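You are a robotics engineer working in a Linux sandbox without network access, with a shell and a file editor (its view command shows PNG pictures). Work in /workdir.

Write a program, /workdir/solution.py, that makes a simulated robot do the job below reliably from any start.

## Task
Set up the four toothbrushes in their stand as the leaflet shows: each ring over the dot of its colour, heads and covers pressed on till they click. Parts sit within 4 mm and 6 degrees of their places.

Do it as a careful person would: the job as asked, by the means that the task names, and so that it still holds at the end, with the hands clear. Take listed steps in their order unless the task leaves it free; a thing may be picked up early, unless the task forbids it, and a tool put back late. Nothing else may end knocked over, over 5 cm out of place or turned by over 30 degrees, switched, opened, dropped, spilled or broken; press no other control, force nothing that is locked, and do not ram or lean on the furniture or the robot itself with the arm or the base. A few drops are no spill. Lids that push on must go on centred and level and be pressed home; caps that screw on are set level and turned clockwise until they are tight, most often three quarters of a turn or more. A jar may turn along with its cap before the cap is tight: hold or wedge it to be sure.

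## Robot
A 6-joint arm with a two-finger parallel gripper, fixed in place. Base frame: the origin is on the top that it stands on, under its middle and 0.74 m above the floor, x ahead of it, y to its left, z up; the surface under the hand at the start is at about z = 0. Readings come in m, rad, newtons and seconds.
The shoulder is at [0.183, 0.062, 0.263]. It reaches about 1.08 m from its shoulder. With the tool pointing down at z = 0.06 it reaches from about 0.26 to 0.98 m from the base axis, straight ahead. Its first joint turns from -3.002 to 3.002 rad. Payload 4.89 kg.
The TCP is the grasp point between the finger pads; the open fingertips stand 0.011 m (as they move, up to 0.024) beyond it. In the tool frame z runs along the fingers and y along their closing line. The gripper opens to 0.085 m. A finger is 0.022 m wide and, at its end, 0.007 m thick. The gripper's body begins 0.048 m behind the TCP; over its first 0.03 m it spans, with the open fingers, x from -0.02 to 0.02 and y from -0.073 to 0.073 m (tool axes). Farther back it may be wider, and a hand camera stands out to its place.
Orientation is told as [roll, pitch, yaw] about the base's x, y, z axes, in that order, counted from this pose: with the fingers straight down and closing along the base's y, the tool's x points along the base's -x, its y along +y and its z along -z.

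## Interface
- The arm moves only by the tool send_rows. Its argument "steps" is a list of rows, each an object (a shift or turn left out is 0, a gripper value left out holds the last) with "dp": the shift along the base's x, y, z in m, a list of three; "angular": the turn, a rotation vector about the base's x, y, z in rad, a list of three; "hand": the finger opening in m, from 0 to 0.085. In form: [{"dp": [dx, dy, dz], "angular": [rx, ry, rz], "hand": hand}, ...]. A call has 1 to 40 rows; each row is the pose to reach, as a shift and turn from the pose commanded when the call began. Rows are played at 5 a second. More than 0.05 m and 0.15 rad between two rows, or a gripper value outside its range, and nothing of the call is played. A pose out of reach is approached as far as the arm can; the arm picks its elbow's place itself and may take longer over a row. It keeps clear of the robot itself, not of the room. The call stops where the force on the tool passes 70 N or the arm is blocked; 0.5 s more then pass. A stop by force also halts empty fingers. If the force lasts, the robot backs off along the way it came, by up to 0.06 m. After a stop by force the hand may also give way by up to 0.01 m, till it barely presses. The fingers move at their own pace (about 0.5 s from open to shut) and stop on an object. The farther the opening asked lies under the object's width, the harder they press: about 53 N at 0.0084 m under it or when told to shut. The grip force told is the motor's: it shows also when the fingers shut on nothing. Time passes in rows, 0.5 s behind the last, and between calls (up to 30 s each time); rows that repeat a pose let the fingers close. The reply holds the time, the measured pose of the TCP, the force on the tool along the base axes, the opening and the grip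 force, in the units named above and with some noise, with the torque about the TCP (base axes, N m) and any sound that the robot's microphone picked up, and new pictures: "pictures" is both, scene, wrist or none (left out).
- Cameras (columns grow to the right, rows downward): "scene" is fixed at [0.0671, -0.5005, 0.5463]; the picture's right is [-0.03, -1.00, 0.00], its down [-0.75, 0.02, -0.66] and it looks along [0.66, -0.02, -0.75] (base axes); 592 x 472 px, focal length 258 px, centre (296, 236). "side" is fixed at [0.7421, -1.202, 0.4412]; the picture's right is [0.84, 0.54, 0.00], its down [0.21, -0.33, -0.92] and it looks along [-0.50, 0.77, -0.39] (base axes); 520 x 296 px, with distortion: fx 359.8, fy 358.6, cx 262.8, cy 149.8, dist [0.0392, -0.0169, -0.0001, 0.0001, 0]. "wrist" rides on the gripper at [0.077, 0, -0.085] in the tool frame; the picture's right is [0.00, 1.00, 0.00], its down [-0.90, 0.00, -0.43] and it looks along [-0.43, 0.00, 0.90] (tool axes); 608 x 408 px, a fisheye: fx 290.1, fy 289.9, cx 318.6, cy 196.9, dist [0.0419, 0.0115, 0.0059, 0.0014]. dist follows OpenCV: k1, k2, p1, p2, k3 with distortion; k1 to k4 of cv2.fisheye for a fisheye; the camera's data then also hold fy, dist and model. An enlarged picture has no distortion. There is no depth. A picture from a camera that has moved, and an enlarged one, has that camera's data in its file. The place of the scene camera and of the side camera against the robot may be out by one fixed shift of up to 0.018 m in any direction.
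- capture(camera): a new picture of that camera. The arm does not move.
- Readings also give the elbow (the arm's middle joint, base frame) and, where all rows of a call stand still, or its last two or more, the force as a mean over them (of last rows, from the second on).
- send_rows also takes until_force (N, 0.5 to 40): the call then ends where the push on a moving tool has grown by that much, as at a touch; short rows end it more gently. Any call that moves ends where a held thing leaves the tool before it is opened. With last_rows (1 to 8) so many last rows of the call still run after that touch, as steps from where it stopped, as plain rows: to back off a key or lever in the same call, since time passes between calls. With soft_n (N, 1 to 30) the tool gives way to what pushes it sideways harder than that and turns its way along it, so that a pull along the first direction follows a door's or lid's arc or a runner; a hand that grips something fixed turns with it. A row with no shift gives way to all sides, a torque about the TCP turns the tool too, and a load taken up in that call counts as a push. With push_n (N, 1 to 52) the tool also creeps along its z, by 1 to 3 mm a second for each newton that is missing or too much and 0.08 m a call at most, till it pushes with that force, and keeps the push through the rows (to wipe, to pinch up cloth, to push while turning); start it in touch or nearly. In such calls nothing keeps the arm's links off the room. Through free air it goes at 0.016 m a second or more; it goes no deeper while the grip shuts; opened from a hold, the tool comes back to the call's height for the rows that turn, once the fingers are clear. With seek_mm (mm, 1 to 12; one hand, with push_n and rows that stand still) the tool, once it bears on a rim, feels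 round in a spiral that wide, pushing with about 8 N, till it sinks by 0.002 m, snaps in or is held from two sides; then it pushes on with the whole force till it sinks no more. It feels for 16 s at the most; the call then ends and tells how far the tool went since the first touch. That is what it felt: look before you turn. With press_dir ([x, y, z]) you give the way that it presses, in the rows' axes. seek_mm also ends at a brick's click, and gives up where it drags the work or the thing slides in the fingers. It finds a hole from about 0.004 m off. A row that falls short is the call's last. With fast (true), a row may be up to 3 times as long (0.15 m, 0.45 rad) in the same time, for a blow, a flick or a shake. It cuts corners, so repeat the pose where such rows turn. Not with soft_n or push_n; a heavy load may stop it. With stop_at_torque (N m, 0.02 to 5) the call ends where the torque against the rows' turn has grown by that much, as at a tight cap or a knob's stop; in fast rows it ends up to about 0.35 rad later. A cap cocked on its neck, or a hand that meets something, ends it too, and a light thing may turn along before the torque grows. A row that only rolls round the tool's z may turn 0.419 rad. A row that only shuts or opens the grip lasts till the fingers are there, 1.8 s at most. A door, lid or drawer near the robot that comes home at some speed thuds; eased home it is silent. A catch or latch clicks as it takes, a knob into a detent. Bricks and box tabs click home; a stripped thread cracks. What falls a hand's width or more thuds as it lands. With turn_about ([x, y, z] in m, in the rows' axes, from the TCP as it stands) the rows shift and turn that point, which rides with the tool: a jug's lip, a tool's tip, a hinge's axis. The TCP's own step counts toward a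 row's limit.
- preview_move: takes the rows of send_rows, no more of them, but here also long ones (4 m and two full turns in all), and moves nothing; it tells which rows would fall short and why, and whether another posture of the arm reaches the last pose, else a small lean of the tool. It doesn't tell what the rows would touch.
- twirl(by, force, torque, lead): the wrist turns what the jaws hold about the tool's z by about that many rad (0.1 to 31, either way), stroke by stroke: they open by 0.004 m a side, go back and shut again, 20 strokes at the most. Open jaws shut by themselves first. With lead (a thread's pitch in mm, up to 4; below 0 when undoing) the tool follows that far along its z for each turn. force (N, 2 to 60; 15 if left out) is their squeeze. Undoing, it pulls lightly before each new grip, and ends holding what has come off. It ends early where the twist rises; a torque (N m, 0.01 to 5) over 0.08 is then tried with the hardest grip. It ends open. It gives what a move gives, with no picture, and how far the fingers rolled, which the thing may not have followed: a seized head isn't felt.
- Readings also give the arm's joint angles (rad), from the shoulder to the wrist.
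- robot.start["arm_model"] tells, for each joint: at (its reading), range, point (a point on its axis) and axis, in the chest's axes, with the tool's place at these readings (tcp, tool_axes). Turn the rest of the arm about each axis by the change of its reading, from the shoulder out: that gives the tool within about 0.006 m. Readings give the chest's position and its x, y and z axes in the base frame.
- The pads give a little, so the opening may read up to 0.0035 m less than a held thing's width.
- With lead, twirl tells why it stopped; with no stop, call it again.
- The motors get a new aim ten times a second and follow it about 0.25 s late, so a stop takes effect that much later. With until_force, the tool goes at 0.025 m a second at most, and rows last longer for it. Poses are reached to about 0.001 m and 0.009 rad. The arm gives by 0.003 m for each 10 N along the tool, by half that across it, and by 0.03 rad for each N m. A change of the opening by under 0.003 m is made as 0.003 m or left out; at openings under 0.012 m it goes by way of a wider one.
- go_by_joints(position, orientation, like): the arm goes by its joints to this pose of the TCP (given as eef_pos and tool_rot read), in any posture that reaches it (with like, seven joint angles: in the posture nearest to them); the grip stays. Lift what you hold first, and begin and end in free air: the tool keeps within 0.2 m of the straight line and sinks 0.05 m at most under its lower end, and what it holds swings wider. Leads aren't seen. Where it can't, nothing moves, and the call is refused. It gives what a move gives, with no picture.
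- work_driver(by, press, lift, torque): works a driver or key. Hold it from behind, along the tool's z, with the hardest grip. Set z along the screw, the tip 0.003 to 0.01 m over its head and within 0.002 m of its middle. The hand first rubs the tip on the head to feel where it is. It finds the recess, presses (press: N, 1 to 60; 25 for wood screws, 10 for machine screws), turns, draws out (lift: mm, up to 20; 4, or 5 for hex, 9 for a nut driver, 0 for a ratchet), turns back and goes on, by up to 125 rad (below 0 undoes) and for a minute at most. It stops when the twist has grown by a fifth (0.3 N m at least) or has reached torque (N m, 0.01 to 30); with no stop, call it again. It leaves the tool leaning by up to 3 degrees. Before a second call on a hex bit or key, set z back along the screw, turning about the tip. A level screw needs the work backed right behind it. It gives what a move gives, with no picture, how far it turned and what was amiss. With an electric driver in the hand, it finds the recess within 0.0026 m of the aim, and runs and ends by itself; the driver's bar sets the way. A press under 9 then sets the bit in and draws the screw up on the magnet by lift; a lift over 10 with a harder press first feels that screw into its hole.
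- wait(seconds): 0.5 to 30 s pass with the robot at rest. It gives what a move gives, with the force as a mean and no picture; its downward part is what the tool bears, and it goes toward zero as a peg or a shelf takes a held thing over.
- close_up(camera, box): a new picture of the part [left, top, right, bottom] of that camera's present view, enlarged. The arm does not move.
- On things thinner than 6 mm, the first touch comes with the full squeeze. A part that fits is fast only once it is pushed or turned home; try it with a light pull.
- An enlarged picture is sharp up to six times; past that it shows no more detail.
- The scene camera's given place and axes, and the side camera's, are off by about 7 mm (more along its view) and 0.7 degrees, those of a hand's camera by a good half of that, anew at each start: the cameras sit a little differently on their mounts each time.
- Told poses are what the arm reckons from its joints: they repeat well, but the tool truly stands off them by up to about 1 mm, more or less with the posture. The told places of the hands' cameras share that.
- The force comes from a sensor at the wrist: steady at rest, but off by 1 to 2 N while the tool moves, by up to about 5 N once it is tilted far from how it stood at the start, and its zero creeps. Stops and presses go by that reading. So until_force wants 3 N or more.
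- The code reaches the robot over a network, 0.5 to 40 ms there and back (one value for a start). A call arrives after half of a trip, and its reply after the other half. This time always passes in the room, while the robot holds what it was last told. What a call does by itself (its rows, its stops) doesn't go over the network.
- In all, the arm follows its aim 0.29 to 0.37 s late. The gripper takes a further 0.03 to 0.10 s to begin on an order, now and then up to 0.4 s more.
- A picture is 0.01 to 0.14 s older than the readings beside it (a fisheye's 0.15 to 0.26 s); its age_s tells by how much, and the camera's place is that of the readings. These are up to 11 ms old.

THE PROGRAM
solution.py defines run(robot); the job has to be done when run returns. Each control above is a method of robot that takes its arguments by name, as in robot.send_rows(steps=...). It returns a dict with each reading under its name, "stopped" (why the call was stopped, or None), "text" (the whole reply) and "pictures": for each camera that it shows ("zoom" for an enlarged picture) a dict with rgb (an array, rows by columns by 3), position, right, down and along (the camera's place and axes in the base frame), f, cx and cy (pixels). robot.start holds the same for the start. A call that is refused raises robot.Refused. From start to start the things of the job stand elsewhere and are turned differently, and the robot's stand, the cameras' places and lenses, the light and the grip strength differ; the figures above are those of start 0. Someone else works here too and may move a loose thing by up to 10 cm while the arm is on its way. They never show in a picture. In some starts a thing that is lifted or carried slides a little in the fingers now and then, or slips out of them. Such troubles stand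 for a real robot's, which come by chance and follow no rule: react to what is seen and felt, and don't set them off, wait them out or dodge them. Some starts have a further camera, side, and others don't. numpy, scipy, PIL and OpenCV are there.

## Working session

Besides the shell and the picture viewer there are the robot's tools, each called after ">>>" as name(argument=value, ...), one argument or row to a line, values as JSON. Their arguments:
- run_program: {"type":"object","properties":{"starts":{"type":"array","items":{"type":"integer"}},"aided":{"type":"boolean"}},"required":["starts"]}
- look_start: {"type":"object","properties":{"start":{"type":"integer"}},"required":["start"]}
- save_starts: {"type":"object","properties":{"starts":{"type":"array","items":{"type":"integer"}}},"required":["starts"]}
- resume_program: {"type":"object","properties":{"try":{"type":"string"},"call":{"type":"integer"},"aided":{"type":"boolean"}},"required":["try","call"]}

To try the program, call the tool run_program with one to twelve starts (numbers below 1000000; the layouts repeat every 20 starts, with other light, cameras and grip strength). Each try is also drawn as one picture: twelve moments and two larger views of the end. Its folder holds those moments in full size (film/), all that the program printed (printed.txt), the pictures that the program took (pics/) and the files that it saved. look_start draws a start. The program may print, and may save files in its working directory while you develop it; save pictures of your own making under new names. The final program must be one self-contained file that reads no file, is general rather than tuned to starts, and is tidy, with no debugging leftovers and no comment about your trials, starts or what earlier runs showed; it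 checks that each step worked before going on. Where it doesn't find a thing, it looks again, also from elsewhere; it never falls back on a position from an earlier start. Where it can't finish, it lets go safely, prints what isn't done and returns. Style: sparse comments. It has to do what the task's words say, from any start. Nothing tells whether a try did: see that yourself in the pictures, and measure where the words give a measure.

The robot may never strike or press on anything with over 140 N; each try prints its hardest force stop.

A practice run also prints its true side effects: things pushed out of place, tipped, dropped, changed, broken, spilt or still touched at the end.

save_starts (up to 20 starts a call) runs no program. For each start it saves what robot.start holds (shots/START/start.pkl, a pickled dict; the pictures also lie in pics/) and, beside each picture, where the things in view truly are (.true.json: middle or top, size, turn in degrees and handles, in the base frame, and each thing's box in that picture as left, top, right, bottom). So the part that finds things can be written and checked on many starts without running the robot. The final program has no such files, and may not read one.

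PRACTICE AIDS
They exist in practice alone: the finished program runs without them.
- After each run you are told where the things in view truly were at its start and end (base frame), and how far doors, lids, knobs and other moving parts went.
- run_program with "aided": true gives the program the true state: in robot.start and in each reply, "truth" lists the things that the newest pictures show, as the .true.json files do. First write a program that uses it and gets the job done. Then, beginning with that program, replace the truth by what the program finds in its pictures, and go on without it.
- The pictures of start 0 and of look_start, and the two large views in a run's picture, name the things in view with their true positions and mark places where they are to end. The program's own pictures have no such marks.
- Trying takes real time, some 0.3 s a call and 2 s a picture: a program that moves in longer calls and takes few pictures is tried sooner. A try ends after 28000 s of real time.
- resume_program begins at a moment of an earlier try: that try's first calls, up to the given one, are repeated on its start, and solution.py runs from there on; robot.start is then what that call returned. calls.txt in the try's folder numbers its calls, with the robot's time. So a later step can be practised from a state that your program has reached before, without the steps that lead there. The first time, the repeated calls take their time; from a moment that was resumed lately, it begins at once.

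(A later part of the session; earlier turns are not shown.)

```bash
cd /workdir && sed -n 1,420p solution.py
```

```text
"""Sets up four toothbrushes in their stand: handles, rings, heads, covers."""
import itertools
from contextlib import suppress
from dataclasses import dataclass

import cv2
import numpy as np
from scipy.interpolate import interp1d
from scipy.optimize import least_squares
from scipy.spatial.transform import Rotation

MM = 0.001
DEG = np.pi / 180
X, Y, Z = np.eye(3)
DOWN = np.diag([-1.0, 1.0, -1.0])


# ---------------------------------------------------------------- geometry

def unit(v):
    return v / np.maximum(np.linalg.norm(v, axis=-1, keepdims=True), 1e-12)


def wrap(angle):
    return (angle + np.pi) % (2 * np.pi) - np.pi


def turn(vector):
    return cv2.Rodrigues(np.asarray(vector, float))[0]


def turn_of(matrix):
    return Rotation.from_matrix(matrix).as_rotvec()


def tool_axes(yaw, lean=0.0, roll=0.0):
    return turn(Z * yaw) @ turn(Y * lean) @ turn(X * roll) @ DOWN


def tool_angles(axes):
    return Rotation.from_matrix(axes @ DOWN).as_euler('ZYX')


class Pose:
    """A rigid placement. A part's origin is its foot, z its axis and x its face."""

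    def __init__(self, p=(0, 0, 0), R=np.eye(3)):
        self.p, self.R = np.array(p, float), R

    def __call__(self, points):
        return np.asarray(points) @ self.R.T + self.p

    def __matmul__(self, other):
        return Pose(self(other.p), self.R @ other.R)

    def inverse(self):
        return Pose(-self.R.T @ self.p, self.R.T)

    def shifted(self, by):
        return Pose(self.p + by, self.R)

    def spun(self, angle):
        return Pose(self.p, self.R @ turn(Z * angle))

    def at(self, height):
        return self.p + self.R[:, 2] * height

    def swung(self, pivot, vector):
        R = turn(vector)
        return Pose(pivot + R @ (self.p - pivot), R @ self.R)

    @property
    def yaw(self):
        return np.arctan2(self.R[1, 0], self.R[0, 0])

    @property
    def heading(self):
        """The direction in which z leans."""
        return np.arctan2(self.R[1, 2], self.R[0, 2])

    @property
    def tilt(self):
        return np.arccos(np.clip(self.R[2, 2], -1, 1))


def upright(point, yaw=0.0):
    return Pose(point, turn(Z * yaw))


def apart(a, b):
    """How far two poses differ, a turn counting as the way of a point 3 cm out."""
    return np.linalg.norm(a.p - b.p) + 0.03 * np.linalg.norm(turn_of(a.R @ b.R.T))


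def lattice(reach, step, axes=(X, Y)):
    ticks = np.arange(-np.floor(reach / step), np.floor(reach / step) + 1) * step
    return np.array(list(itertools.product(ticks, repeat=len(axes)))) @ np.array(axes)


def combine(*shifts):
    """Every sum of one shift from each list."""
    return sum(np.array(column) for column in zip(*itertools.product(*shifts)))


# ---------------------------------------------------------------- the parts (mm)

# The stand and the trays face along x, like the parts in them.
HOLES = np.array([(0, y, 8) for y in (-90, -30, 30, 90)]) * MM
DOTS = HOLES[:, None] + np.array([(31.5, 0, 28.2), (-31.5, 0, 28.2)]) * MM
SIDE_DOTS = HOLES[:, None] + np.array([(38, 0, 10), (-38, 0, 10)]) * MM
STAND_HALF, TRAY_HALF = np.array([38, 125]) * MM, np.array([75, 125]) * MM
TRAY_FLOOR, TRAY_RIM, TRAY_WALL, CUP_TOP, TALLEST = np.array([4.4, 11.6, 2.4, 24, 208]) * MM
BACK_ROW, FRONT_ROW = (np.array([(x, y, 4.4) for y in (-90, -30, 30, 90)]) * MM for x in (-38, 38))
COLOURS = {'blue': (75, 135, 210), 'pink': (230, 135, 170), 'green': (90, 180, 95), 'orange': (240, 135, 45)}


class Shape:
    """Round pieces (foot, axis, length, r0, r1, bore), circles and lines, in a thing's frame."""

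    def __init__(self, length, radius, clear=False):
        self.length, self.radius, self.clear = length * MM, radius * MM, clear
        self.pieces, self.circles, self.lines = [], [], []

    def piece(self, z0, z1, r0, r1=None, bore=0.0, foot=(0, 0, 0), axis=Z):
        r1 = r0 if r1 is None else r1
        self.pieces.append(((foot + axis * z0) * MM, axis, (z1 - z0) * MM, r0 * MM, r1 * MM, bore * MM))

    def circle(self, z, r, foot=(0, 0, 0), axis=Z, weight=1.0):
        self.circles.append(((foot + axis * z) * MM, axis, r * MM, weight))

    def rectangle(self, z, half, corner):
        for a, b, side in ((0, 1, 1), (0, 1, -1), (1, 0, 1), (1, 0, -1)):
            ends = np.full((2, 3), float(z))
            ends[:, a], ends[:, b] = (corner - half[a], half[a] - corner), side * half[b]
            self.lines.append(ends * MM)


def make_stand():
    s = Shape(36, 0, clear=True)
    for dot in DOTS.reshape(-1, 3):
        s.circle(0, 4.6, dot / MM)
    return s


def make_tray():
    s = Shape(11.6, 0, clear=True)
    s.rectangle(11.6, TRAY_HALF / MM, 16)
    s.rectangle(11.6, (TRAY_HALF - TRAY_WALL) / MM, 16)
    return s


def make_handle():
    s = Shape(147, 13.6)
    for piece in ((0, 83, 13.6), (83, 112, 13.6, 13), (112, 117, 10.2), (117, 118, 10.2, 9.2),
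                  (118, 126, 5.5), (126, 127, 5.5, 4.5), (127, 146.2, 2), (146.2, 147, 2, 1.35)):
        s.piece(*piece)
    for z, r in ((112, 13), (117, 10.2), (118, 9.2), (126, 5.5), (127, 4.5)):
        s.circle(z, r)
    s.circle(146.2, 2, weight=3)
    s.circle(147, 1.35, weight=3)
    return s


def make_ring():
    s = Shape(8.3, 9.35)
    s.piece(0, 8.3, 9.35, bore=5.95)
    for z, r in itertools.product((0, 8.3), (5.95, 9.35)):
        s.circle(z, r)
    return s


def make_stem(foot_weight):
    """As much of a head as looks the same from all sides."""
    s = Shape(65.5, 6.6)
    for piece in ((0, 23, 6.6), (23, 30, 6.6, 5.35), (30, 37, 5.35, 4.3), (37, 43.5, 4.3, 3.4), (43.5, 54, 3.4)):
        s.piece(*piece)
    s.circle(0, 6.6, weight=foot_weight)
    return s


def make_head():
    s, disc = make_stem(3), np.array([0, 0, 58.6])
    s.piece(-2.7, 1.95, 6.5, foot=disc, axis=X)
    s.circle(-2.7, 6.5, disc, X, weight=1.5)
    s.circle(1.95, 6.5, disc, X, weight=1.5)
    for count, r in ((11, 4.37), (5, 1.82)):
        for a in np.arange(count) * 2 * np.pi / count:
            foot = disc + r * np.array([0, np.cos(a), np.sin(a)])
            s.piece(1.95, 7.9, 1.0, foot=foot, axis=X)
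            s.circle(7.9, 1.0, foot, X, weight=0.5)
    return s


def make_cover():
    s = Shape(86, 13, clear=True)
    s.piece(0, 84.5, 12.95)
    s.piece(0, 82.4, 10.6)
    for z, r, weight in ((0, 12.95, 1), (0, 10.6, 1), (82.5, 10.55, 2), (84.6, 12.55, 1.5), (86.1, 10.2, 1)):
        s.circle(z, r, weight=weight)
    return s


STAND, TRAY, STEM = make_stand(), make_tray(), make_stem(1)
SHAPES = {'handle': make_handle(), 'ring': make_ring(), 'head': make_head(), 'cover': make_cover()}


def laid(shape):
    """The pose of a shape that lies along x with its middle over the origin."""
    return Pose((-shape.length / 2, 0, shape.radius), turn(Y * np.pi / 2))


def finger_tip(opening):
    """How far the fingertips stand beyond the TCP."""
    return np.sqrt((57.5 * MM) ** 2 - (opening / 2 - 5.5 * MM) ** 2) - 33 * MM


# ---------------------------------------------------------------- pictures

class View:
    """A picture with its camera; `mount` corrects the told place and axes of the camera."""

    def __init__(self, picture, mount=np.zeros(6), tool=None, opening=0.0):
        self.rgb = np.ascontiguousarray(picture['rgb'])
        self.tool, self.opening = tool, opening
        u, _, vt = np.linalg.svd(np.array([picture[k] for k in ('right', 'down', 'along')], float))
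        self.told = Pose(picture['position'], (u @ vt).T)
        self.focal = np.array([picture['f'], picture.get('fy', picture['f'])])
        self.centre = np.array([picture['cx'], picture['cy']]) - 0.5
        self.model, self.dist = picture.get('model'), picture.get('dist')
        self.size = np.array(self.rgb.shape[1::-1])
        self.tone = np.sqrt(self.rgb.astype(np.float32) + 6)
        self.heed, self.slopes = np.ones(self.rgb.shape[:2], np.float32), {}
        self.remount(mount)

    def remount(self, mount):
        self.pose = self.told @ Pose(mount[3:], turn(mount[:3]))
        return self

    def project(self, points):
        q = (np.asarray(points) - self.pose.p) @ self.pose.R
        r = np.maximum(np.hypot(q[..., 0], q[..., 1]), 1e-9)
        if self.model == 'fisheye':
            t = np.arctan2(r, q[..., 2])
            gain = t * np.polyval([*self.dist[3::-1], 1], t * t) / r
        else:
            gain = 1 / np.maximum(q[..., 2], 1e-6)
            if self.dist is not None:
                gain = gain * np.polyval([self.dist[1], self.dist[0], 1], np.minimum(r * gain, 1.2) ** 2)
        return q[..., :2] * gain[..., None] * self.focal + self.centre

    def inside(self, pixels, border=2):
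        return ((pixels >= border) & (pixels <= self.size - 1 - border)).all(-1)

    def scale(self, point):
        """Pixels for each metre at that point."""
        across = unit(np.cross(point - self.pose.p, self.pose.R[:, 1])) * MM
        return np.linalg.norm(self.project(point + across) - self.project(point)) / MM

    def overlook(self, points):
        """From now on, edges within the hull of these points do not count."""
        hull = cv2.convexHull(self.project(points).round().astype(np.int32))
        cv2.fillConvexPoly(self.heed, hull, 0)
        cv2.polylines(self.heed, [hull], True, 0, 4)
        self.slopes.clear()

    def colours(self, points):
        return sample(self.rgb, self.project(points)).astype(float)

    def behind_fingers(self, points):
        if self.tool is None:
            return np.zeros(points.shape[:-1], bool)
        w, tip = self.opening / 2, finger_tip(self.opening)
        eye = self.tool.inverse()(self.pose.p)
        ray = self.tool.inverse()(points) - eye
        ray[np.abs(ray) < 1e-9] = 1e-9
        hidden = np.zeros(points.shape[:-1], bool)
        boxes = [((-0.012, w + 0.0002, tip - 0.039), (0.012, w + 0.012, tip + 0.001)),
                 ((-0.02, w + 0.002, -0.08), (0.02, w + 0.05, tip - 0.038)),
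                 ((-0.01, w + 0.002, tip - 0.04), (0.01, w + 0.022, tip - 0.012)),
                 ((-0.03, 0, -0.1), (0.03, 0.07, -0.06))]
        for (low, high), side in itertools.product(boxes, (1, -1)):
            t = (np.array([low, high])[:, None] * (1, side, 1) - eye) / ray.reshape(-1, 3)
            enter, leave = t.min(0).max(-1), t.max(0).min(-1)
            hidden |= ((enter < leave) & (enter < 1) & (leave > 0)).reshape(hidden.shape)
        return hidden


def sample(image, pixels):
    flat = pixels.reshape(-1, 2).astype(np.float32)
    rows = np.resize(flat, (len(flat) // 1024 + 1, 1024, 2))
    out = cv2.remap(image, rows, None, cv2.INTER_LINEAR)
    return out.reshape(-1, *image.shape[2:])[:len(flat)].reshape(*pixels.shape[:-1], *image.shape[2:])


def hidden_by(shape, pose, points, eye):
    """Which of the points the shape hides from the eye."""
    if shape.clear:
        return np.zeros(len(points), bool)
    start = pose.inverse()(points)
    ray = unit(pose.inverse()(eye) - start)
    foot, axis, length, r0, r1, bore = (np.array(column) for column in zip(*shape.pieces))
    offset = start[:, None] - foot
    s, ds = (offset * axis).sum(-1), ray @ axis.T + 1e-12
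    offset, across = offset - s[..., None] * axis, ray[:, None] - ds[..., None] * axis
    a, b = (across ** 2).sum(-1) + 1e-12, (offset * across).sum(-1)

    def chord(radius):
        root = np.sqrt(np.maximum(b * b - a * ((offset ** 2).sum(-1) - radius ** 2), 0))
        return (-b - root) / a, (-b + root) / a

    ends = np.array([0.05 * MM - s, length - 0.05 * MM - s]) / ds
    enter, leave = chord(np.minimum(r0, r1) - 0.05 * MM)
    enter, leave = np.maximum(np.maximum(enter, ends.min(0)), 0), np.minimum(leave, ends.max(0))
    free = chord(bore + 0.05 * MM)
    through = (bore > 0) & (free[0] <= enter) & (leave <= free[1])
    return ((enter < leave) & ~through).any(-1)


def outline(shape, pose, view, others=()):
    """The edges that the view should show: points, their pixels, normals there and weights."""
    eye = pose.inverse()(view.pose.p)
    points, tangents, weights = [], [], []
    for centre, axis, r, weight in shape.circles:
        a = np.linspace(0, 2 * np.pi, int(np.clip(r * 5000, 8, 40)), endpoint=False)[:, None]
        u = unit(np.cross(axis, eye - centre))
        v = np.cross(axis, u)
        points.append(centre + r * (np.cos(a) * u + np.sin(a) * v))
        tangents.append(np.cos(a) * v - np.sin(a) * u)
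        weights.append(np.full(len(a), weight))
    for a, b in shape.lines:
        points.append(np.linspace(a, b, 30))
        tangents.append(np.tile(unit(b - a), (30, 1)))
        weights.append(np.ones(30))
    for foot, axis, length, r0, r1, _ in shape.pieces:
        along = (eye - foot) @ axis
        towards = eye - foot - along * axis
        cosine = (r0 + (r1 - r0) * along / length) / np.linalg.norm(towards)
        if abs(cosine) > 0.9 or length < 2 * MM:
            continue
        count = int(np.clip(length / (2 * MM), 3, 22))
        t = (np.arange(count)[:, None] + 0.5) / count
        for side in (1, -1):
            out = cosine * unit(towards) + side * np.sqrt(1 - cosine ** 2) * np.cross(axis, unit(towards))
            line = length * axis + (r1 - r0) * out
            points.append(foot + r0 * out + t * line)
            tangents.append(np.tile(unit(line), (count, 1)))
            weights.append(np.full(count, 1.5 if r0 > 1.5 * MM else 0.5))
    points, tangents, weights = pose(np.vstack(points)), np.vstack(tangents) @ pose.R.T, np.hstack(weights)
    pixels = view.project(points)
    keep = view.inside(pixels, 6) & ~view.behind_fingers(points)
    for other, place in [(shape, pose), *others]:
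        keep &= ~hidden_by(other, place, points, view.pose.p)
    along = unit(view.project(points[keep] + tangents[keep] * 0.1 * MM) - pixels[keep])
    return points[keep], pixels[keep], along[:, ::-1] * (1, -1), weights[keep]


def edge_strength(view, pixels, normals, blur):
    """0 to 1: how clear an edge with that normal lies at each pixel."""
    blur = round(blur, 1)
    if blur not in view.slopes:
        smooth = cv2.GaussianBlur(view.tone, (0, 0), blur)
        gx, gy = (cv2.Sobel(smooth, cv2.CV_32F, *d, scale=blur / 8) for d in ((1, 0), (0, 1)))
        tensor = np.dstack([(gx * gx).sum(2), (gx * gy).sum(2), (gy * gy).sum(2)])
        view.slopes[blur] = tensor * view.heed[..., None], max(6 * np.median(tensor[..., 0] + tensor[..., 2]), 0.003)
    tensor, floor = view.slopes[blur]
    xx, xy, yy = np.moveaxis(sample(tensor, pixels), -1, 0)
    nx, ny = normals[..., 0], normals[..., 1]
    energy = np.maximum(xx * nx * nx + 2 * xy * nx * ny + yy * ny * ny, 0)
    return energy / (xx + yy + floor) * energy / (xx + yy + 1e-9), energy


def best_fit(fits):
    return max(fits, key=lambda fit: fit[1])


def search(shape, poses, shifts, views, blur, others=()):
    """The pose and shift whose outline lies best on the pictures' edges, and its score."""
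    best = (poses[0], 0.0)
    for pose in poses:
        scores = np.zeros(len(shifts))
        for view in views:
            points, _, normals, weights = outline(shape, pose, view, others)
            if len(points) >= 12:
                sigma = max(1.0, blur * view.scale(pose.at(shape.length / 2)))
                clarity, _ = edge_strength(view, view.project(points + shifts[:, None]), normals, sigma)
                scores += clarity @ weights / weights.sum() / len(views)
        if scores.max() > best[1]:
            best = (pose.shifted(shifts[scores.argmax()]), scores.max())
    return best


def nearest_edges(view, pixels, normals, reach):
    """For each pixel, the way along its normal to the likeliest edge, and that edge's clarity."""
    steps = np.linspace(-2, 2, 33) * reach
    clarity, energy = edge_strength(view, pixels[:, None] + steps[:, None] * normals[:, None],
                                    normals[:, None], float(np.clip(round(reach / 3), 1, 3)))
    left, mid, right = energy[:, :-2], energy[:, 1:-1], energy[:, 2:]
    peaks = (mid > left) & (mid >= right)
    merit = peaks * clarity[:, 1:-1] * mid ** 0.25 * np.exp(-0.5 * (steps[1:-1] / reach) ** 2)
    i, k = np.arange(len(pixels)), merit.argmax(1)
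    bend = np.minimum(left[i, k] - 2 * mid[i, k] + right[i, k], -1e-9)
    way = steps[k + 1] + np.clip(0.5 * (left[i, k] - right[i, k]) / bend, -1, 1) * (steps[1] - steps[0])
    return way, clarity[i, k + 1] * peaks[i, k]


def refine(shape, pose, views, spread, prior=None, frame=np.eye(3), others=()):
    """Fits the outline to the edges. `spread` is how far the pose may lie from the prior:
    three shifts and three turns along the frame's axes. Returns the pose and the share that fits."""
    prior, share = prior or pose, 0.0
    for reach in np.array([1.0, 0.7, 0.5, 0.35, 0.25, 0.2, 0.2]) * MM:
        rows, ways, trust, counts = [], [], [], []
        for view in views:
            points, pixels, normals, weights = outline(shape, pose, view, others)
            if len(points) < 12:
                continue
            scale = view.scale(pose.at(shape.length / 2))
            way, clarity = nearest_edges(view, pixels, normals, max(reach * scale, 1.0))
            slope = np.stack([((view.project(points + 0.1 * MM * e) - pixels) * normals).sum(1)
                              for e in np.eye(3)], 1) / (0.1 * MM * scale)
            rows.append(np.hstack([slope @ frame, np.cross(points - pose.p, slope) @ frame]))
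```

```bash
cd /workdir && cp solution.py /workdir/solution_v4_plain.py && sed -n 420,900p solution.py
```

```text
            rows.append(np.hstack([slope @ frame, np.cross(points - pose.p, slope) @ frame]))
            ways.append(way / scale)
            trust.append(clarity * weights / weights.sum())
            counts.append(np.full(len(way), max(reach, 1.0 / scale)))
        if not rows:
            return pose, 0.0
        rows, ways, trust, width = np.vstack(rows), np.hstack(ways), np.hstack(trust), np.hstack(counts)
        off = np.r_[(pose.p - prior.p) @ frame, turn_of(pose.R @ prior.R.T) @ frame]
        pull, step = 1 / np.array(spread) ** 2, np.zeros(6)
        for _ in range(4):
            fitting = trust / (1 + (2 * (ways - rows @ step) / width) ** 2) ** 2
            w = fitting * 30 / (width / 2) ** 2
            step = np.linalg.solve(rows.T * w @ rows + np.diag(pull), rows.T @ (w * ways) - pull * off)
        pose = Pose(pose.p + frame @ step[:3], turn(frame @ step[3:]) @ pose.R)
        share = (trust * (np.abs(ways - rows @ step) < width)).sum() / len(views)
    return pose, share


# ---------------------------------------------------------------- room for the hand

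class Block:
    """An upright prism with a rounded rectangle for its plan; with `wall`, only a wall that thick."""

    def __init__(self, place, half, corner, top, wall=None):
        self.place, self.half, self.corner, self.top, self.wall = place, np.array(half), corner, top, wall

    def beside(self, points):
        q = np.abs(((points - self.place.p) @ self.place.R)[..., :2]) - self.half + self.corner
        way = np.linalg.norm(np.maximum(q, 0), axis=-1) + np.minimum(q.max(-1), 0) - self.corner
        return np.maximum(way, -way - self.wall) if self.wall else way


def post(point, radius, top):
    return Block(upright(point), (radius, radius), radius, top)


def clearance(points, blocks):
    """The least distance from the points to the blocks; the last two axes are points and xyz."""
    least = np.full(points.shape[:-2], np.inf)
    for block in blocks:
        least = np.minimum(least, np.maximum(block.beside(points), points[..., 2] - block.top).min(-1))
    return least


def rise_needed(points, blocks, margin):
    """How far the points must rise to pass over the blocks."""
    rise = np.full(points.shape[:-2], -np.inf)
    for block in blocks:
        under = np.where(block.beside(points) < margin, block.top - points[..., 2], -np.inf)
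        rise = np.maximum(rise, under.max(-1))
    return rise


def hand_points(opening):
    """Points on the fingers, the gripper's body, the camera and the wrist, in the tool frame."""
    w, tip = opening / 2 / MM, finger_tip(opening) / MM
    levels = ((0, w, w + 7, 11), (6, w, w + 7, 11), (13, w, w + 8, 11), (22, w, w + 13, 11),
              (36, w, w + 27, 13), (50, w, w + 34, 16), (70, 0, (w + 104) / 2, 19), (86, 0, 70, 20))
    points = [(x, side * y, tip - back) for back, inner, outer, half in levels for side in (1, -1)
              for y in np.linspace(inner, outer, 4 if back < 10 else 2 + back // 18)
              for x in np.linspace(-half, half, 7 if back < 10 else 3)]
    points += [(40 * np.cos(a), 40 * np.sin(a), z) for a in np.arange(12) * np.pi / 6 for z in (-90, -130, -180)]
    for profile in (((45, -108), (60, -90), (88, -76), (100, -98)), ((-30, -76), (-57, -76), (-57, -120))):
        points += [(x, y, z) for x, z in np.linspace(profile[:-1], profile[1:], 4).reshape(-1, 2)
                   for y in np.linspace(-22, 22, 6)]
    return np.array(points) * MM


def body_points(shape, pose):
    """Points on a part's hull."""
    a = np.arange(8) * np.pi / 4
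    return pose([(shape.radius * np.cos(t), shape.radius * np.sin(t), z)
                 for t in a for z in np.linspace(0, shape.length, 5)])


# ---------------------------------------------------------------- the arm

class Trouble(Exception):
    """A step did not work."""


class Dropped(Trouble):
    """The held part left the fingers."""


class HemmedIn(Trouble):
    """The hand has no room to take the part where it is."""


class Missing(Trouble):
    """A search of the whole top did not find the part."""


class Arm:
    SHIFT_STEP, TURN_STEP = MM, 0.5 * DEG

    def __init__(self, robot):
        self.robot = robot
        start, model = robot.start, robot.start['arm_model']
        self.moving = [i for i, axis in enumerate(model['axis']) if np.any(axis)]
        chest = Pose(start['chest position'], np.array(start['chest axes']).T)
        self.rest = np.array(model['at'])[self.moving]
        self.limits = np.array(model['range'])[self.moving].T
        self.pivots = chest(np.array(model['point'])[self.moving])
        self.axes = unit(np.array(model['axis'])[self.moving]) @ chest.R.T
        self.rest_tool = chest @ Pose(model['tcp'], np.array(model['tool_axes']).T)
        self.mount, self.opening, self.clicks = np.zeros(6), min(start['gripper_width'], 0.085), 0
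        self.read(start)
        self.aim = self.tool
        self.eye = View(start['pictures']['wrist'])
        self.eye_in_tool = self.tool.inverse() @ self.eye.told

    def read(self, reply):
        self.tool = Pose(reply['eef_pos'], Rotation.from_euler('xyz', reply['tool_rot']).as_matrix() @ DOWN)
        self.joints = np.array(reply['joint angles'])[self.moving]
        self.force = np.array(reply['contact_force'])
        self.width, self.stopped = reply['gripper_width'], reply.get('stopped')
        self.clicks += any(word in str(reply.get('heard')) for word in ('snap', 'click'))
        return reply

    def chain(self, joints):
        """The tool's pose, its Jacobian and the joints' places at these joint angles."""
        R, p, pivots, axes = np.eye(3), np.zeros(3), [], []
        for pivot, axis, angle in zip(self.pivots, self.axes, joints - self.rest):
            pivots.append(R @ pivot + p)
            axes.append(R @ axis)
            R = R @ turn(axis * angle)
            p = pivots[-1] - R @ pivot
        tool, pivots, axes = Pose(p, R) @ self.rest_tool, np.array(pivots), np.array(axes)
        return tool, np.hstack([np.cross(axes, tool.p - pivots), axes]).T, pivots

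    def solve(self, goal):
        """The joint angles for a pose, or None where the arm cannot comfortably take it."""
        bearing = np.arctan2(*(goal.p - self.pivots[0])[1::-1])
        joints = np.array([bearing - 0.2, 0.3, 1.5, 1.8, np.pi / 2, 0.0])
        joints[5] = joints[0] - tool_angles(goal.R)[0]
        low, high = self.limits[0] + 0.06, self.limits[1] - 0.06
        low[2], high[2] = low[2] + 0.22, high[2] - 0.035
        for _ in range(25):
            tool, jacobian, _ = self.chain(joints)
            error = np.r_[goal.p - tool.p, turn_of(goal.R @ tool.R.T)]
            if np.abs(error).max() < 5e-4:
                joints[5] = wrap(joints[5])
                return joints if low[5] < joints[5] < high[5] else None
            step = np.linalg.solve(jacobian.T @ jacobian + 1e-5 * np.eye(6), jacobian.T @ error)
            joints = joints + step / max(1.0, 2 * np.abs(step).max())
            joints[:5] = np.clip(joints[:5], low[:5], high[:5])
        return None

    def easy_yaw(self, point):
        """The yaw that leaves the last joint in the middle of its range there."""
        return np.arctan2(*(point - self.pivots[0])[1::-1]) - 0.2

    def within_reach(self, point):
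        return 0.2 < np.linalg.norm((point - self.pivots[0])[:2]) < 1.05

    def reaches(self, *poses):
        """Whether the arm can take all the poses; near its own base the robot is asked about the last."""
        if any(self.solve(pose) is None for pose in poses):
            return False
        goal = poses[-1]
        if np.linalg.norm((goal.p - self.pivots[0])[:2]) > 0.33:
            return True
        return 'fall short' not in self.robot.preview_move(steps=[self.row(pose) for pose in poses[-2:]])['text']

    def row(self, pose):
        return {'dp': (pose.p - self.aim.p).tolist(), 'angular': turn_of(pose.R @ self.aim.R.T).tolist()}

    def send(self, poses, **options):
        """Plays the poses as rows. Returns the reply."""
        while True:
            rows = [{**self.row(pose), 'hand': self.opening} for pose in poses[:40]]
            count = next((i for i, row in enumerate(rows) if np.linalg.norm(row['angular']) > 2.8), len(rows))
            try:
                reply = self.read(self.robot.send_rows(steps=rows[:count], **options))
            except self.robot.Refused as refusal:
                raise Trouble('the arm refused a move') from refusal
            self.aim, poses = poses[count - 1], poses[count:]
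            if reply['stopped'] or (poses and np.linalg.norm(self.aim.p - self.tool.p) > 0.01):
                self.aim, poses = self.tool, []
            if 'left the tool' in (reply['stopped'] or ''):
                raise Dropped('it slipped out of the fingers')
            if not poses:
                return reply

    def follow(self, corners, step=0.04, hold=2, **options):
        """Goes through the poses by straight lines; tells whether it got to the last."""
        poses, last = [], self.aim
        for corner in corners:
            twist = turn_of(corner.R @ last.R.T)
            count = int(max(np.linalg.norm(corner.p - last.p) / step, np.linalg.norm(twist) / 0.14)) + 1
            poses += [Pose(last.p + (corner.p - last.p) * t, turn(twist * t) @ last.R)
                      for t in np.arange(1, count + 1) / count]
            last = corner
        reply = self.send(poses + [last] * hold, **options)
        self.aim = self.tool
        return not reply['stopped'] and np.linalg.norm(self.tool.p - last.p) < 4 * MM

    def unwind(self, point, height=0.47):
        """Where straight lines get nowhere: rises, and goes by the joints into its usual posture over the point."""
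        self.follow([self.tool.shifted(Z * max(0.0, height - self.tool.p[2]))])
        yaw = self.easy_yaw(point)
        goal, like = Pose([*point[:2], height], tool_axes(yaw)), np.zeros(7)
        if self.tool.p[2] > height - 0.05 and self.solve(goal) is not None:
            like[self.moving] = self.solve(goal)
            with suppress(self.robot.Refused):
                self.read(self.robot.go_by_joints(position=goal.p.tolist(), orientation=[0, 0, yaw],
                                                  like=like.tolist()))
            self.aim = self.tool

    def settle(self, goal, lever):
        """Puts the point `lever` of the tool exactly in place. The arm moves in whole steps of
        shift and turn, so a slight tilt makes up what lies between two shifts."""
        for gain in (1, 0.75, 0.75):
            twist = turn_of(goal.R @ self.tool.R.T)
            turns = np.vstack([np.zeros(3), np.round(twist / self.TURN_STEP) + lattice(1, 1)]) * self.TURN_STEP
            left = goal(lever) - self.tool(lever) - np.cross(turns, self.tool.R @ lever)
            shifts = np.round(left / self.SHIFT_STEP) * self.SHIFT_STEP
            cost = np.linalg.norm(np.hstack([(left - shifts)[:, :2], 0.012 * (turns - twist)]), axis=1)
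            best = cost.argmin()
            if cost[0] < cost[best] + 0.1 * MM and not shifts[0, :2].any() and abs(shifts[0, 2]) < 1.5 * MM:
                return
            self.shift(gain * shifts[best], gain * turns[best])

    def shift(self, by, twist=np.zeros(3)):
        return self.send([Pose(self.aim.p + by, turn(twist) @ self.aim.R)] * 2)

    def grip(self, opening):
        self.opening = opening
        self.send([self.aim] * 3)

    def picture(self, points=None):
        """A wrist picture, enlarged round the points if any are given."""
        if points is None:
            picture = self.robot.capture(camera='wrist')['pictures']['wrist']
        else:
            self.eye.told = self.tool @ self.eye_in_tool
            pixels = self.eye.remount(self.mount).project(points)
            half = np.clip(np.ptp(pixels, axis=0).max() / 2 + 6, 34, 200)
            middle = np.clip((pixels.min(0) + pixels.max(0)) / 2, half, self.eye.size - half)
            box = [int(v) for v in (*(middle - half), *(middle + half))]
            picture = self.robot.close_up(camera='wrist', box=box)['pictures']['zoom']
        return View(picture, self.mount, self.tool, self.width)


# ---------------------------------------------------------------- finding things

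def top_view(view, middle, reach, step):
    """The picture laid onto the level plane through `middle`: places, colours and which are in sight."""
    ticks = np.arange(-reach, reach, step)
    places = middle + ticks[None, :, None] * X + ticks[:, None, None] * Y
    pixels = view.project(places)
    ahead = (places - view.pose.p) @ view.pose.R[:, 2] > 0
    return places, sample(view.rgb, pixels).astype(np.float32), view.inside(pixels) & ahead


def peaks_of(score, spacing, count):
    score, found = score.copy(), []
    for _ in range(count):
        at = np.unravel_index(score.argmax(), score.shape)
        found.append(at)
        cv2.circle(score, (int(at[1]), int(at[0])), int(spacing), -1e9, -1)
    return found


def find_slabs(view, shape, count):
    """Rough places of the dark stand or of the blue trays on the wooden top, with their merit."""
    step, along = 5 * MM, view.pose.R[:, 2]
    middle = (view.pose.p + unit(along * (1, 1, 0) + 1e-9) * 0.3) * (1, 1, 0) + Z * shape.length * 0.7
    places, rgb, seen = top_view(view, middle, 0.8, step)
    blueness = (rgb[..., 2] - rgb[..., 0]) / (rgb[..., 2] + rgb[..., 0] + 20)
    light = rgb.sum(-1) / 3
    wood = seen & (blueness < -0.12) & (light > 50)
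    if wood.sum() < 500:
        return []
    if shape is STAND:
        half, own = STAND_HALF, (light < 0.72 * np.median(light[wood])) & (np.abs(blueness) < 0.15) & (light > 12)
    else:
        half, own = TRAY_HALF, (blueness > 0.04) & (light > 0.4 * np.median(light[wood]))
    own, wood = (own & seen).astype(np.float32), wood.astype(np.float32)
    ticks = np.arange(-36, 37) * step
    patch = ticks[None, :, None] * X + ticks[:, None, None] * Y
    yaws, scores = np.arange(-90, 90, 4) * DEG, []
    for yaw in yaws:
        way = Block(upright((0, 0, 0), yaw), half, 14 * MM, 0).beside(patch)
        inner, rim = ((mask / mask.sum()).astype(np.float32) for mask in (way < 0, (way > 0) & (way < 0.03)))
        scores.append(cv2.filter2D(own, -1, inner) * cv2.filter2D(1 + wood - own, -1, rim) / 2)
    best, which = np.max(scores, 0), np.argmax(scores, 0)
    return [(best[at], upright(places[at] * (1, 1, 0), yaws[which[at]])) for at in peaks_of(best, 0.12 / step, count)]


def fit_level(shape, guess, view, reach, swing, others=(), step=2 * MM):
    """Fits the stand or a tray near the guess. Returns the pose and the share that fits."""
    poses = [guess.spun(a) for a in lattice(swing, step / 0.08, [(1,)])[:, 0]]
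    pose, _ = search(shape, poses, lattice(reach, step), [view], 0.6 * step, others)
    return refine(shape, pose, [view], (0.02, 0.02, 1e-4, 1e-4, 1e-4, 0.1), others=others)


def fit_dots(guess, view, reach, swing):
    """Fits the stand's dots freely, as a camera that sits wrongly would show them."""
    ray = unit(guess.p - view.pose.p)
    poses = [guess.spun(a).shifted(ray * depth) for a in lattice(swing, 1.5 * DEG, [(1,)])[:, 0]
             for depth in np.arange(-24, 25, 8) * MM]
    pose, _ = search(STAND, poses, lattice(reach, 2 * MM), [view], 1.2 * MM)
    return refine(STAND, pose, [view], (0.02, 0.02, 0.02, 0.05, 0.05, 0.1))


def best_spin(shape, pose, views, swing):
    """A head's pose, spun within the swing to where its bristles fit best."""
    if shape is not SHAPES['head']:
        return pose
    poses = [pose.spun(a) for a in lattice(swing, 4 * DEG, [(1,)])[:, 0]]
    return search(shape, poses, lattice(MM, 0.5 * MM, pose.R.T[:2]), views, 0.3 * MM)[0]


def fit_lying(shape, guess, views, others):
    """Fits a lying part to two views, either end first. Returns the pose and the share that fits."""
    rough, half, fits = STEM if shape is SHAPES['head'] else shape, shape.length / 2, []
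    for start in (guess, guess.swung(guess.at(half), Z * np.pi)):
        along = start.R[:, 2]
        shifts = combine(lattice(0.3 * shape.length + 0.004, 1.5 * MM, [along]),
                         lattice(0.012, MM, [np.cross(Z, along)]))
        pose, _ = search(rough, [start.swung(start.at(half), Z * a) for a in np.arange(-10, 11, 1.25) * DEG],
                         shifts, views[:1], 0.7 * MM, others)
        ray = unit(views[0].pose.p - pose.at(half))
        pitch = unit(np.cross(ray, pose.R[:, 2]))
        shifts = combine(np.arange(-8, 30)[:, None] * MM * ray, lattice(6 * MM, MM, [pose.R[:, 2]]))
        pose, _ = search(rough, [pose.swung(pose.at(half), pitch * a) for a in np.arange(-30, 31, 1.5) * DEG],
                         shifts, views, 0.6 * MM, others)
        spread = (0.01, 0.01, 0.01, 0.1, 0.1, 1e-4)
        pose, _ = refine(rough, pose, views, spread, frame=pose.R, others=others)
        shifts = combine(lattice(1.2 * MM, 0.4 * MM, pose.R.T[:2]), lattice(4 * MM, 0.4 * MM, pose.R.T[2:]))
        fits.append(search(shape, [best_spin(shape, pose, views, np.pi)], shifts, views, 0.3 * MM, others))
    pose, _ = best_fit(fits)
    return refine(shape, pose, views, spread, frame=pose.R, others=others)


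def see_button(pose, view):
    """The handle's pose spun to where its dark button shows, or None.
    The button stands proud, so only its upper rim keeps its place in a view from above."""
    eye = pose.inverse()(view.pose.p)
    spins = np.arctan2(eye[1], eye[0]) + np.arange(-60, 61) * DEG
    spin, height, r, a = np.meshgrid(spins, np.arange(91.5, 103, 0.5), (3.5, 4, 5, 5.5),
                                     np.linspace(10, 170, 13) * DEG, indexing='ij')
    bearing = spin + r * np.cos(a) / 13.3
    points = pose(np.stack([13.3 * np.cos(bearing), 13.3 * np.sin(bearing), height + r * np.sin(a)], -1) * MM)
    light = view.colours(points).sum(-1) + 10
    inner, outer = light[:, :, :2].sum(2), light[:, :, 2:].sum(2)
    contrast = (outer - inner) / (outer + inner) * view.inside(view.project(points)).all(2)
    best = np.unravel_index(contrast.mean(-1).argmax(), contrast.shape[:2])
    return pose.spun(spins[best[0]]) if np.quantile(contrast[best], 0.25) > 0.14 else None


def tint(rgb):
    rgb = np.log(np.asarray(rgb, float) + 8)
    return rgb[..., ::2] - rgb[..., 1:2]


def read_dots(stand, view):
    """The stand's pose, facing the side that has blue on the left, and each hole's colour with its tint."""
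    patch = lattice(2 * MM, MM)
    tints = tint(np.median(view.colours(stand(DOTS)[:, :, None] + patch).reshape(4, -1, 3), axis=1))
    grey = tint(np.median(view.colours(stand(DOTS * (0.7, 0.65, 1)).reshape(-1, 1, 3) + patch), axis=(0, 1)))
    likeness = {name: unit(tints - grey) @ unit(tint(rgb)) for name, rgb in COLOURS.items()}
    order = max(itertools.permutations(COLOURS), key=lambda names: sum(likeness[n][i] for i, n in enumerate(names)))
    if min(likeness[n][i] for i, n in enumerate(order)) < 0.7:
        return stand, None
    dots = list(zip(order, tints))
    return (stand, dict(dots)) if order.index('blue') < 2 else (stand.spun(np.pi), dict(dots[::-1]))


def read_tray(tray, view):
    """Whether the tray holds the handles or the heads, and its pose turned to face as they do."""
    fits = []
    for (name, row), side in itertools.product((('handle', BACK_ROW), ('head', FRONT_ROW)), (tray, tray.spun(np.pi))):
        scores = [search(SHAPES[name], [side @ upright(slot)], lattice(2 * MM, MM), [view], MM)[1] for slot in row]
        fits.append(((name, side), sum(scores)))
    return best_fit(fits)[0]


def calibrate(sightings, stand):
    """The wrist camera's mount and the stand's pose from (view, pixels of the dots) seen from all round."""
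    def placed(x):
        return stand.shifted(x[6:9]).spun(x[9])

    def misses(x):
        dots = placed(x)(DOTS.reshape(-1, 3))
        return np.hstack([(view.remount(x[:6]).project(dots) - pixels).ravel() / view.scale(stand.p) / MM
                          for view, pixels in sightings] + [x[:3] / 0.03, x[3:6] / 0.03])

    fit = least_squares(misses, np.zeros(10), loss='soft_l1', f_scale=0.3, x_scale=MM)
    return fit.x[:6], placed(fit.x)


def ring_colour(pose, view, dots, others):
    points = outline(SHAPES['ring'], pose, view, others)[0]
    middle = pose.at(SHAPES['ring'].length / 2)
    radial = points - middle - ((points - middle) @ pose.R[:, 2:]) * pose.R[:, 2]
    seen = unit(np.median(tint(view.colours(points - radial + unit(radial) * 7.6 * MM)), axis=0))
    return max(dots, key=lambda name: seen @ unit(dots[name]))


def ring_blobs(view, middle, reach, colour):
    """Places that show a ring of that tint, the likeliest first."""
    places, rgb, seen = top_view(view, middle * (1, 1, 0) + Z * 0.01, reach, MM)
    along, across = np.moveaxis(tint(rgb) @ np.array([unit(colour), unit(colour)[::-1] * (1, -1)]).T, -1, 0)
    alike = np.clip(along / np.linalg.norm(colour), 0, 1.1) ** 2 * np.exp(-(across / 0.25) ** 2) * seen
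    alike *= sample(view.heed, view.project(places))
    r = np.hypot(*np.mgrid[-20:21, -20:21])
    inner, outer = ((mask / mask.sum()).astype(np.float32) for mask in ((r > 4) & (r < 9), (r > 13) & (r < 20)))
    score = cv2.filter2D(alike.astype(np.float32), -1, inner - 1.2 * outer)
    return [places[at] for at in peaks_of(score, 15, 4) if score[at] > 0.15]


# ---------------------------------------------------------------- what is known of the table

@dataclass(frozen=True)
class Kind:
    """How a part is held, put on and told in a picture. Lengths are in m."""
    width: float
    opening: float
    squeeze: float
    low: float  # the pads may bear from this height over its foot
    high: float  # to this one
    seat: float  # where its foot ends, over the handle's foot
    gate: float  # where its foot passes the way in
    slack: float  # it goes freely till it is this far over its seat
    tiers: tuple  # radius and top of each part of its hull
    good_fit: float  # shares of its outline that lie on edges
    least_fit: float
    lying_fit: float
    faced: bool = False
    clicks: bool = False
    bias: float = 0.0
    sway: float = 0.003

    @property
    def hand(self):
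        """Points on the open hand, and on the fingertips once they have closed on the part."""
        closed = hand_points(self.width + 2 * MM)
        return np.vstack([hand_points(self.opening), closed[closed[:, 2] > 0.015]])


KINDS = {
    'handle': Kind(width=0.0267, opening=0.037, squeeze=0.018, low=0.086, high=0.112, seat=0.0, gate=0.028,
                   slack=-0.004, tiers=((0.0136, 0.113), (0.0102, 0.118), (0.0055, 0.147)),
                   good_fit=0.52, least_fit=0.34, lying_fit=0.46, faced=True),
    'ring': Kind(width=0.0184, opening=0.028, squeeze=0.012, low=0.0012, high=0.009, seat=0.118, gate=0.127,
                 slack=-0.004, tiers=((0.0094, 0.009),), good_fit=0.58, least_fit=0.5, lying_fit=0.2),
    'head': Kind(width=0.013, opening=0.024, squeeze=0.0, low=0.008, high=0.023, seat=0.127, gate=0.147,
                 slack=0.014, tiers=((0.009, 0.066),), good_fit=0.52, least_fit=0.4, lying_fit=0.36,
                 faced=True, clicks=True, sway=0.015),
    'cover': Kind(width=0.0255, opening=0.040, squeeze=0.017, low=0.052, high=0.084, seat=0.112, gate=0.193,
                  slack=0.009, tiers=((0.013, 0.086),), good_fit=0.4, least_fit=0.26, lying_fit=0.3,
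                  clicks=True, bias=0.0015),
}
STEPS = list(KINDS)


class Part:
    """`pose` is where the part was last seen, `place` the hole that it stands in or over."""

    def __init__(self, name, pose, colour=None):
        self.name, self.pose, self.colour = name, pose, colour
        self.kind, self.shape = KINDS[name], SHAPES[name]
        self.place, self.fast, self.lost, self.face_unseen = None, False, False, name == 'handle'
        self.tries, self.bumps = 12, []

    @property
    def lying(self):
        return self.pose.tilt > 45 * DEG

    @property
    def middle(self):
        return self.pose.at(self.shape.length / 2)

    @property
    def way_out(self):
        """The shift that takes the fingers from their grip to clear above the part."""
        return max(0.04, self.shape.length - self.kind.low + 0.014) * (Z if self.lying else self.pose.R[:, 2])
```

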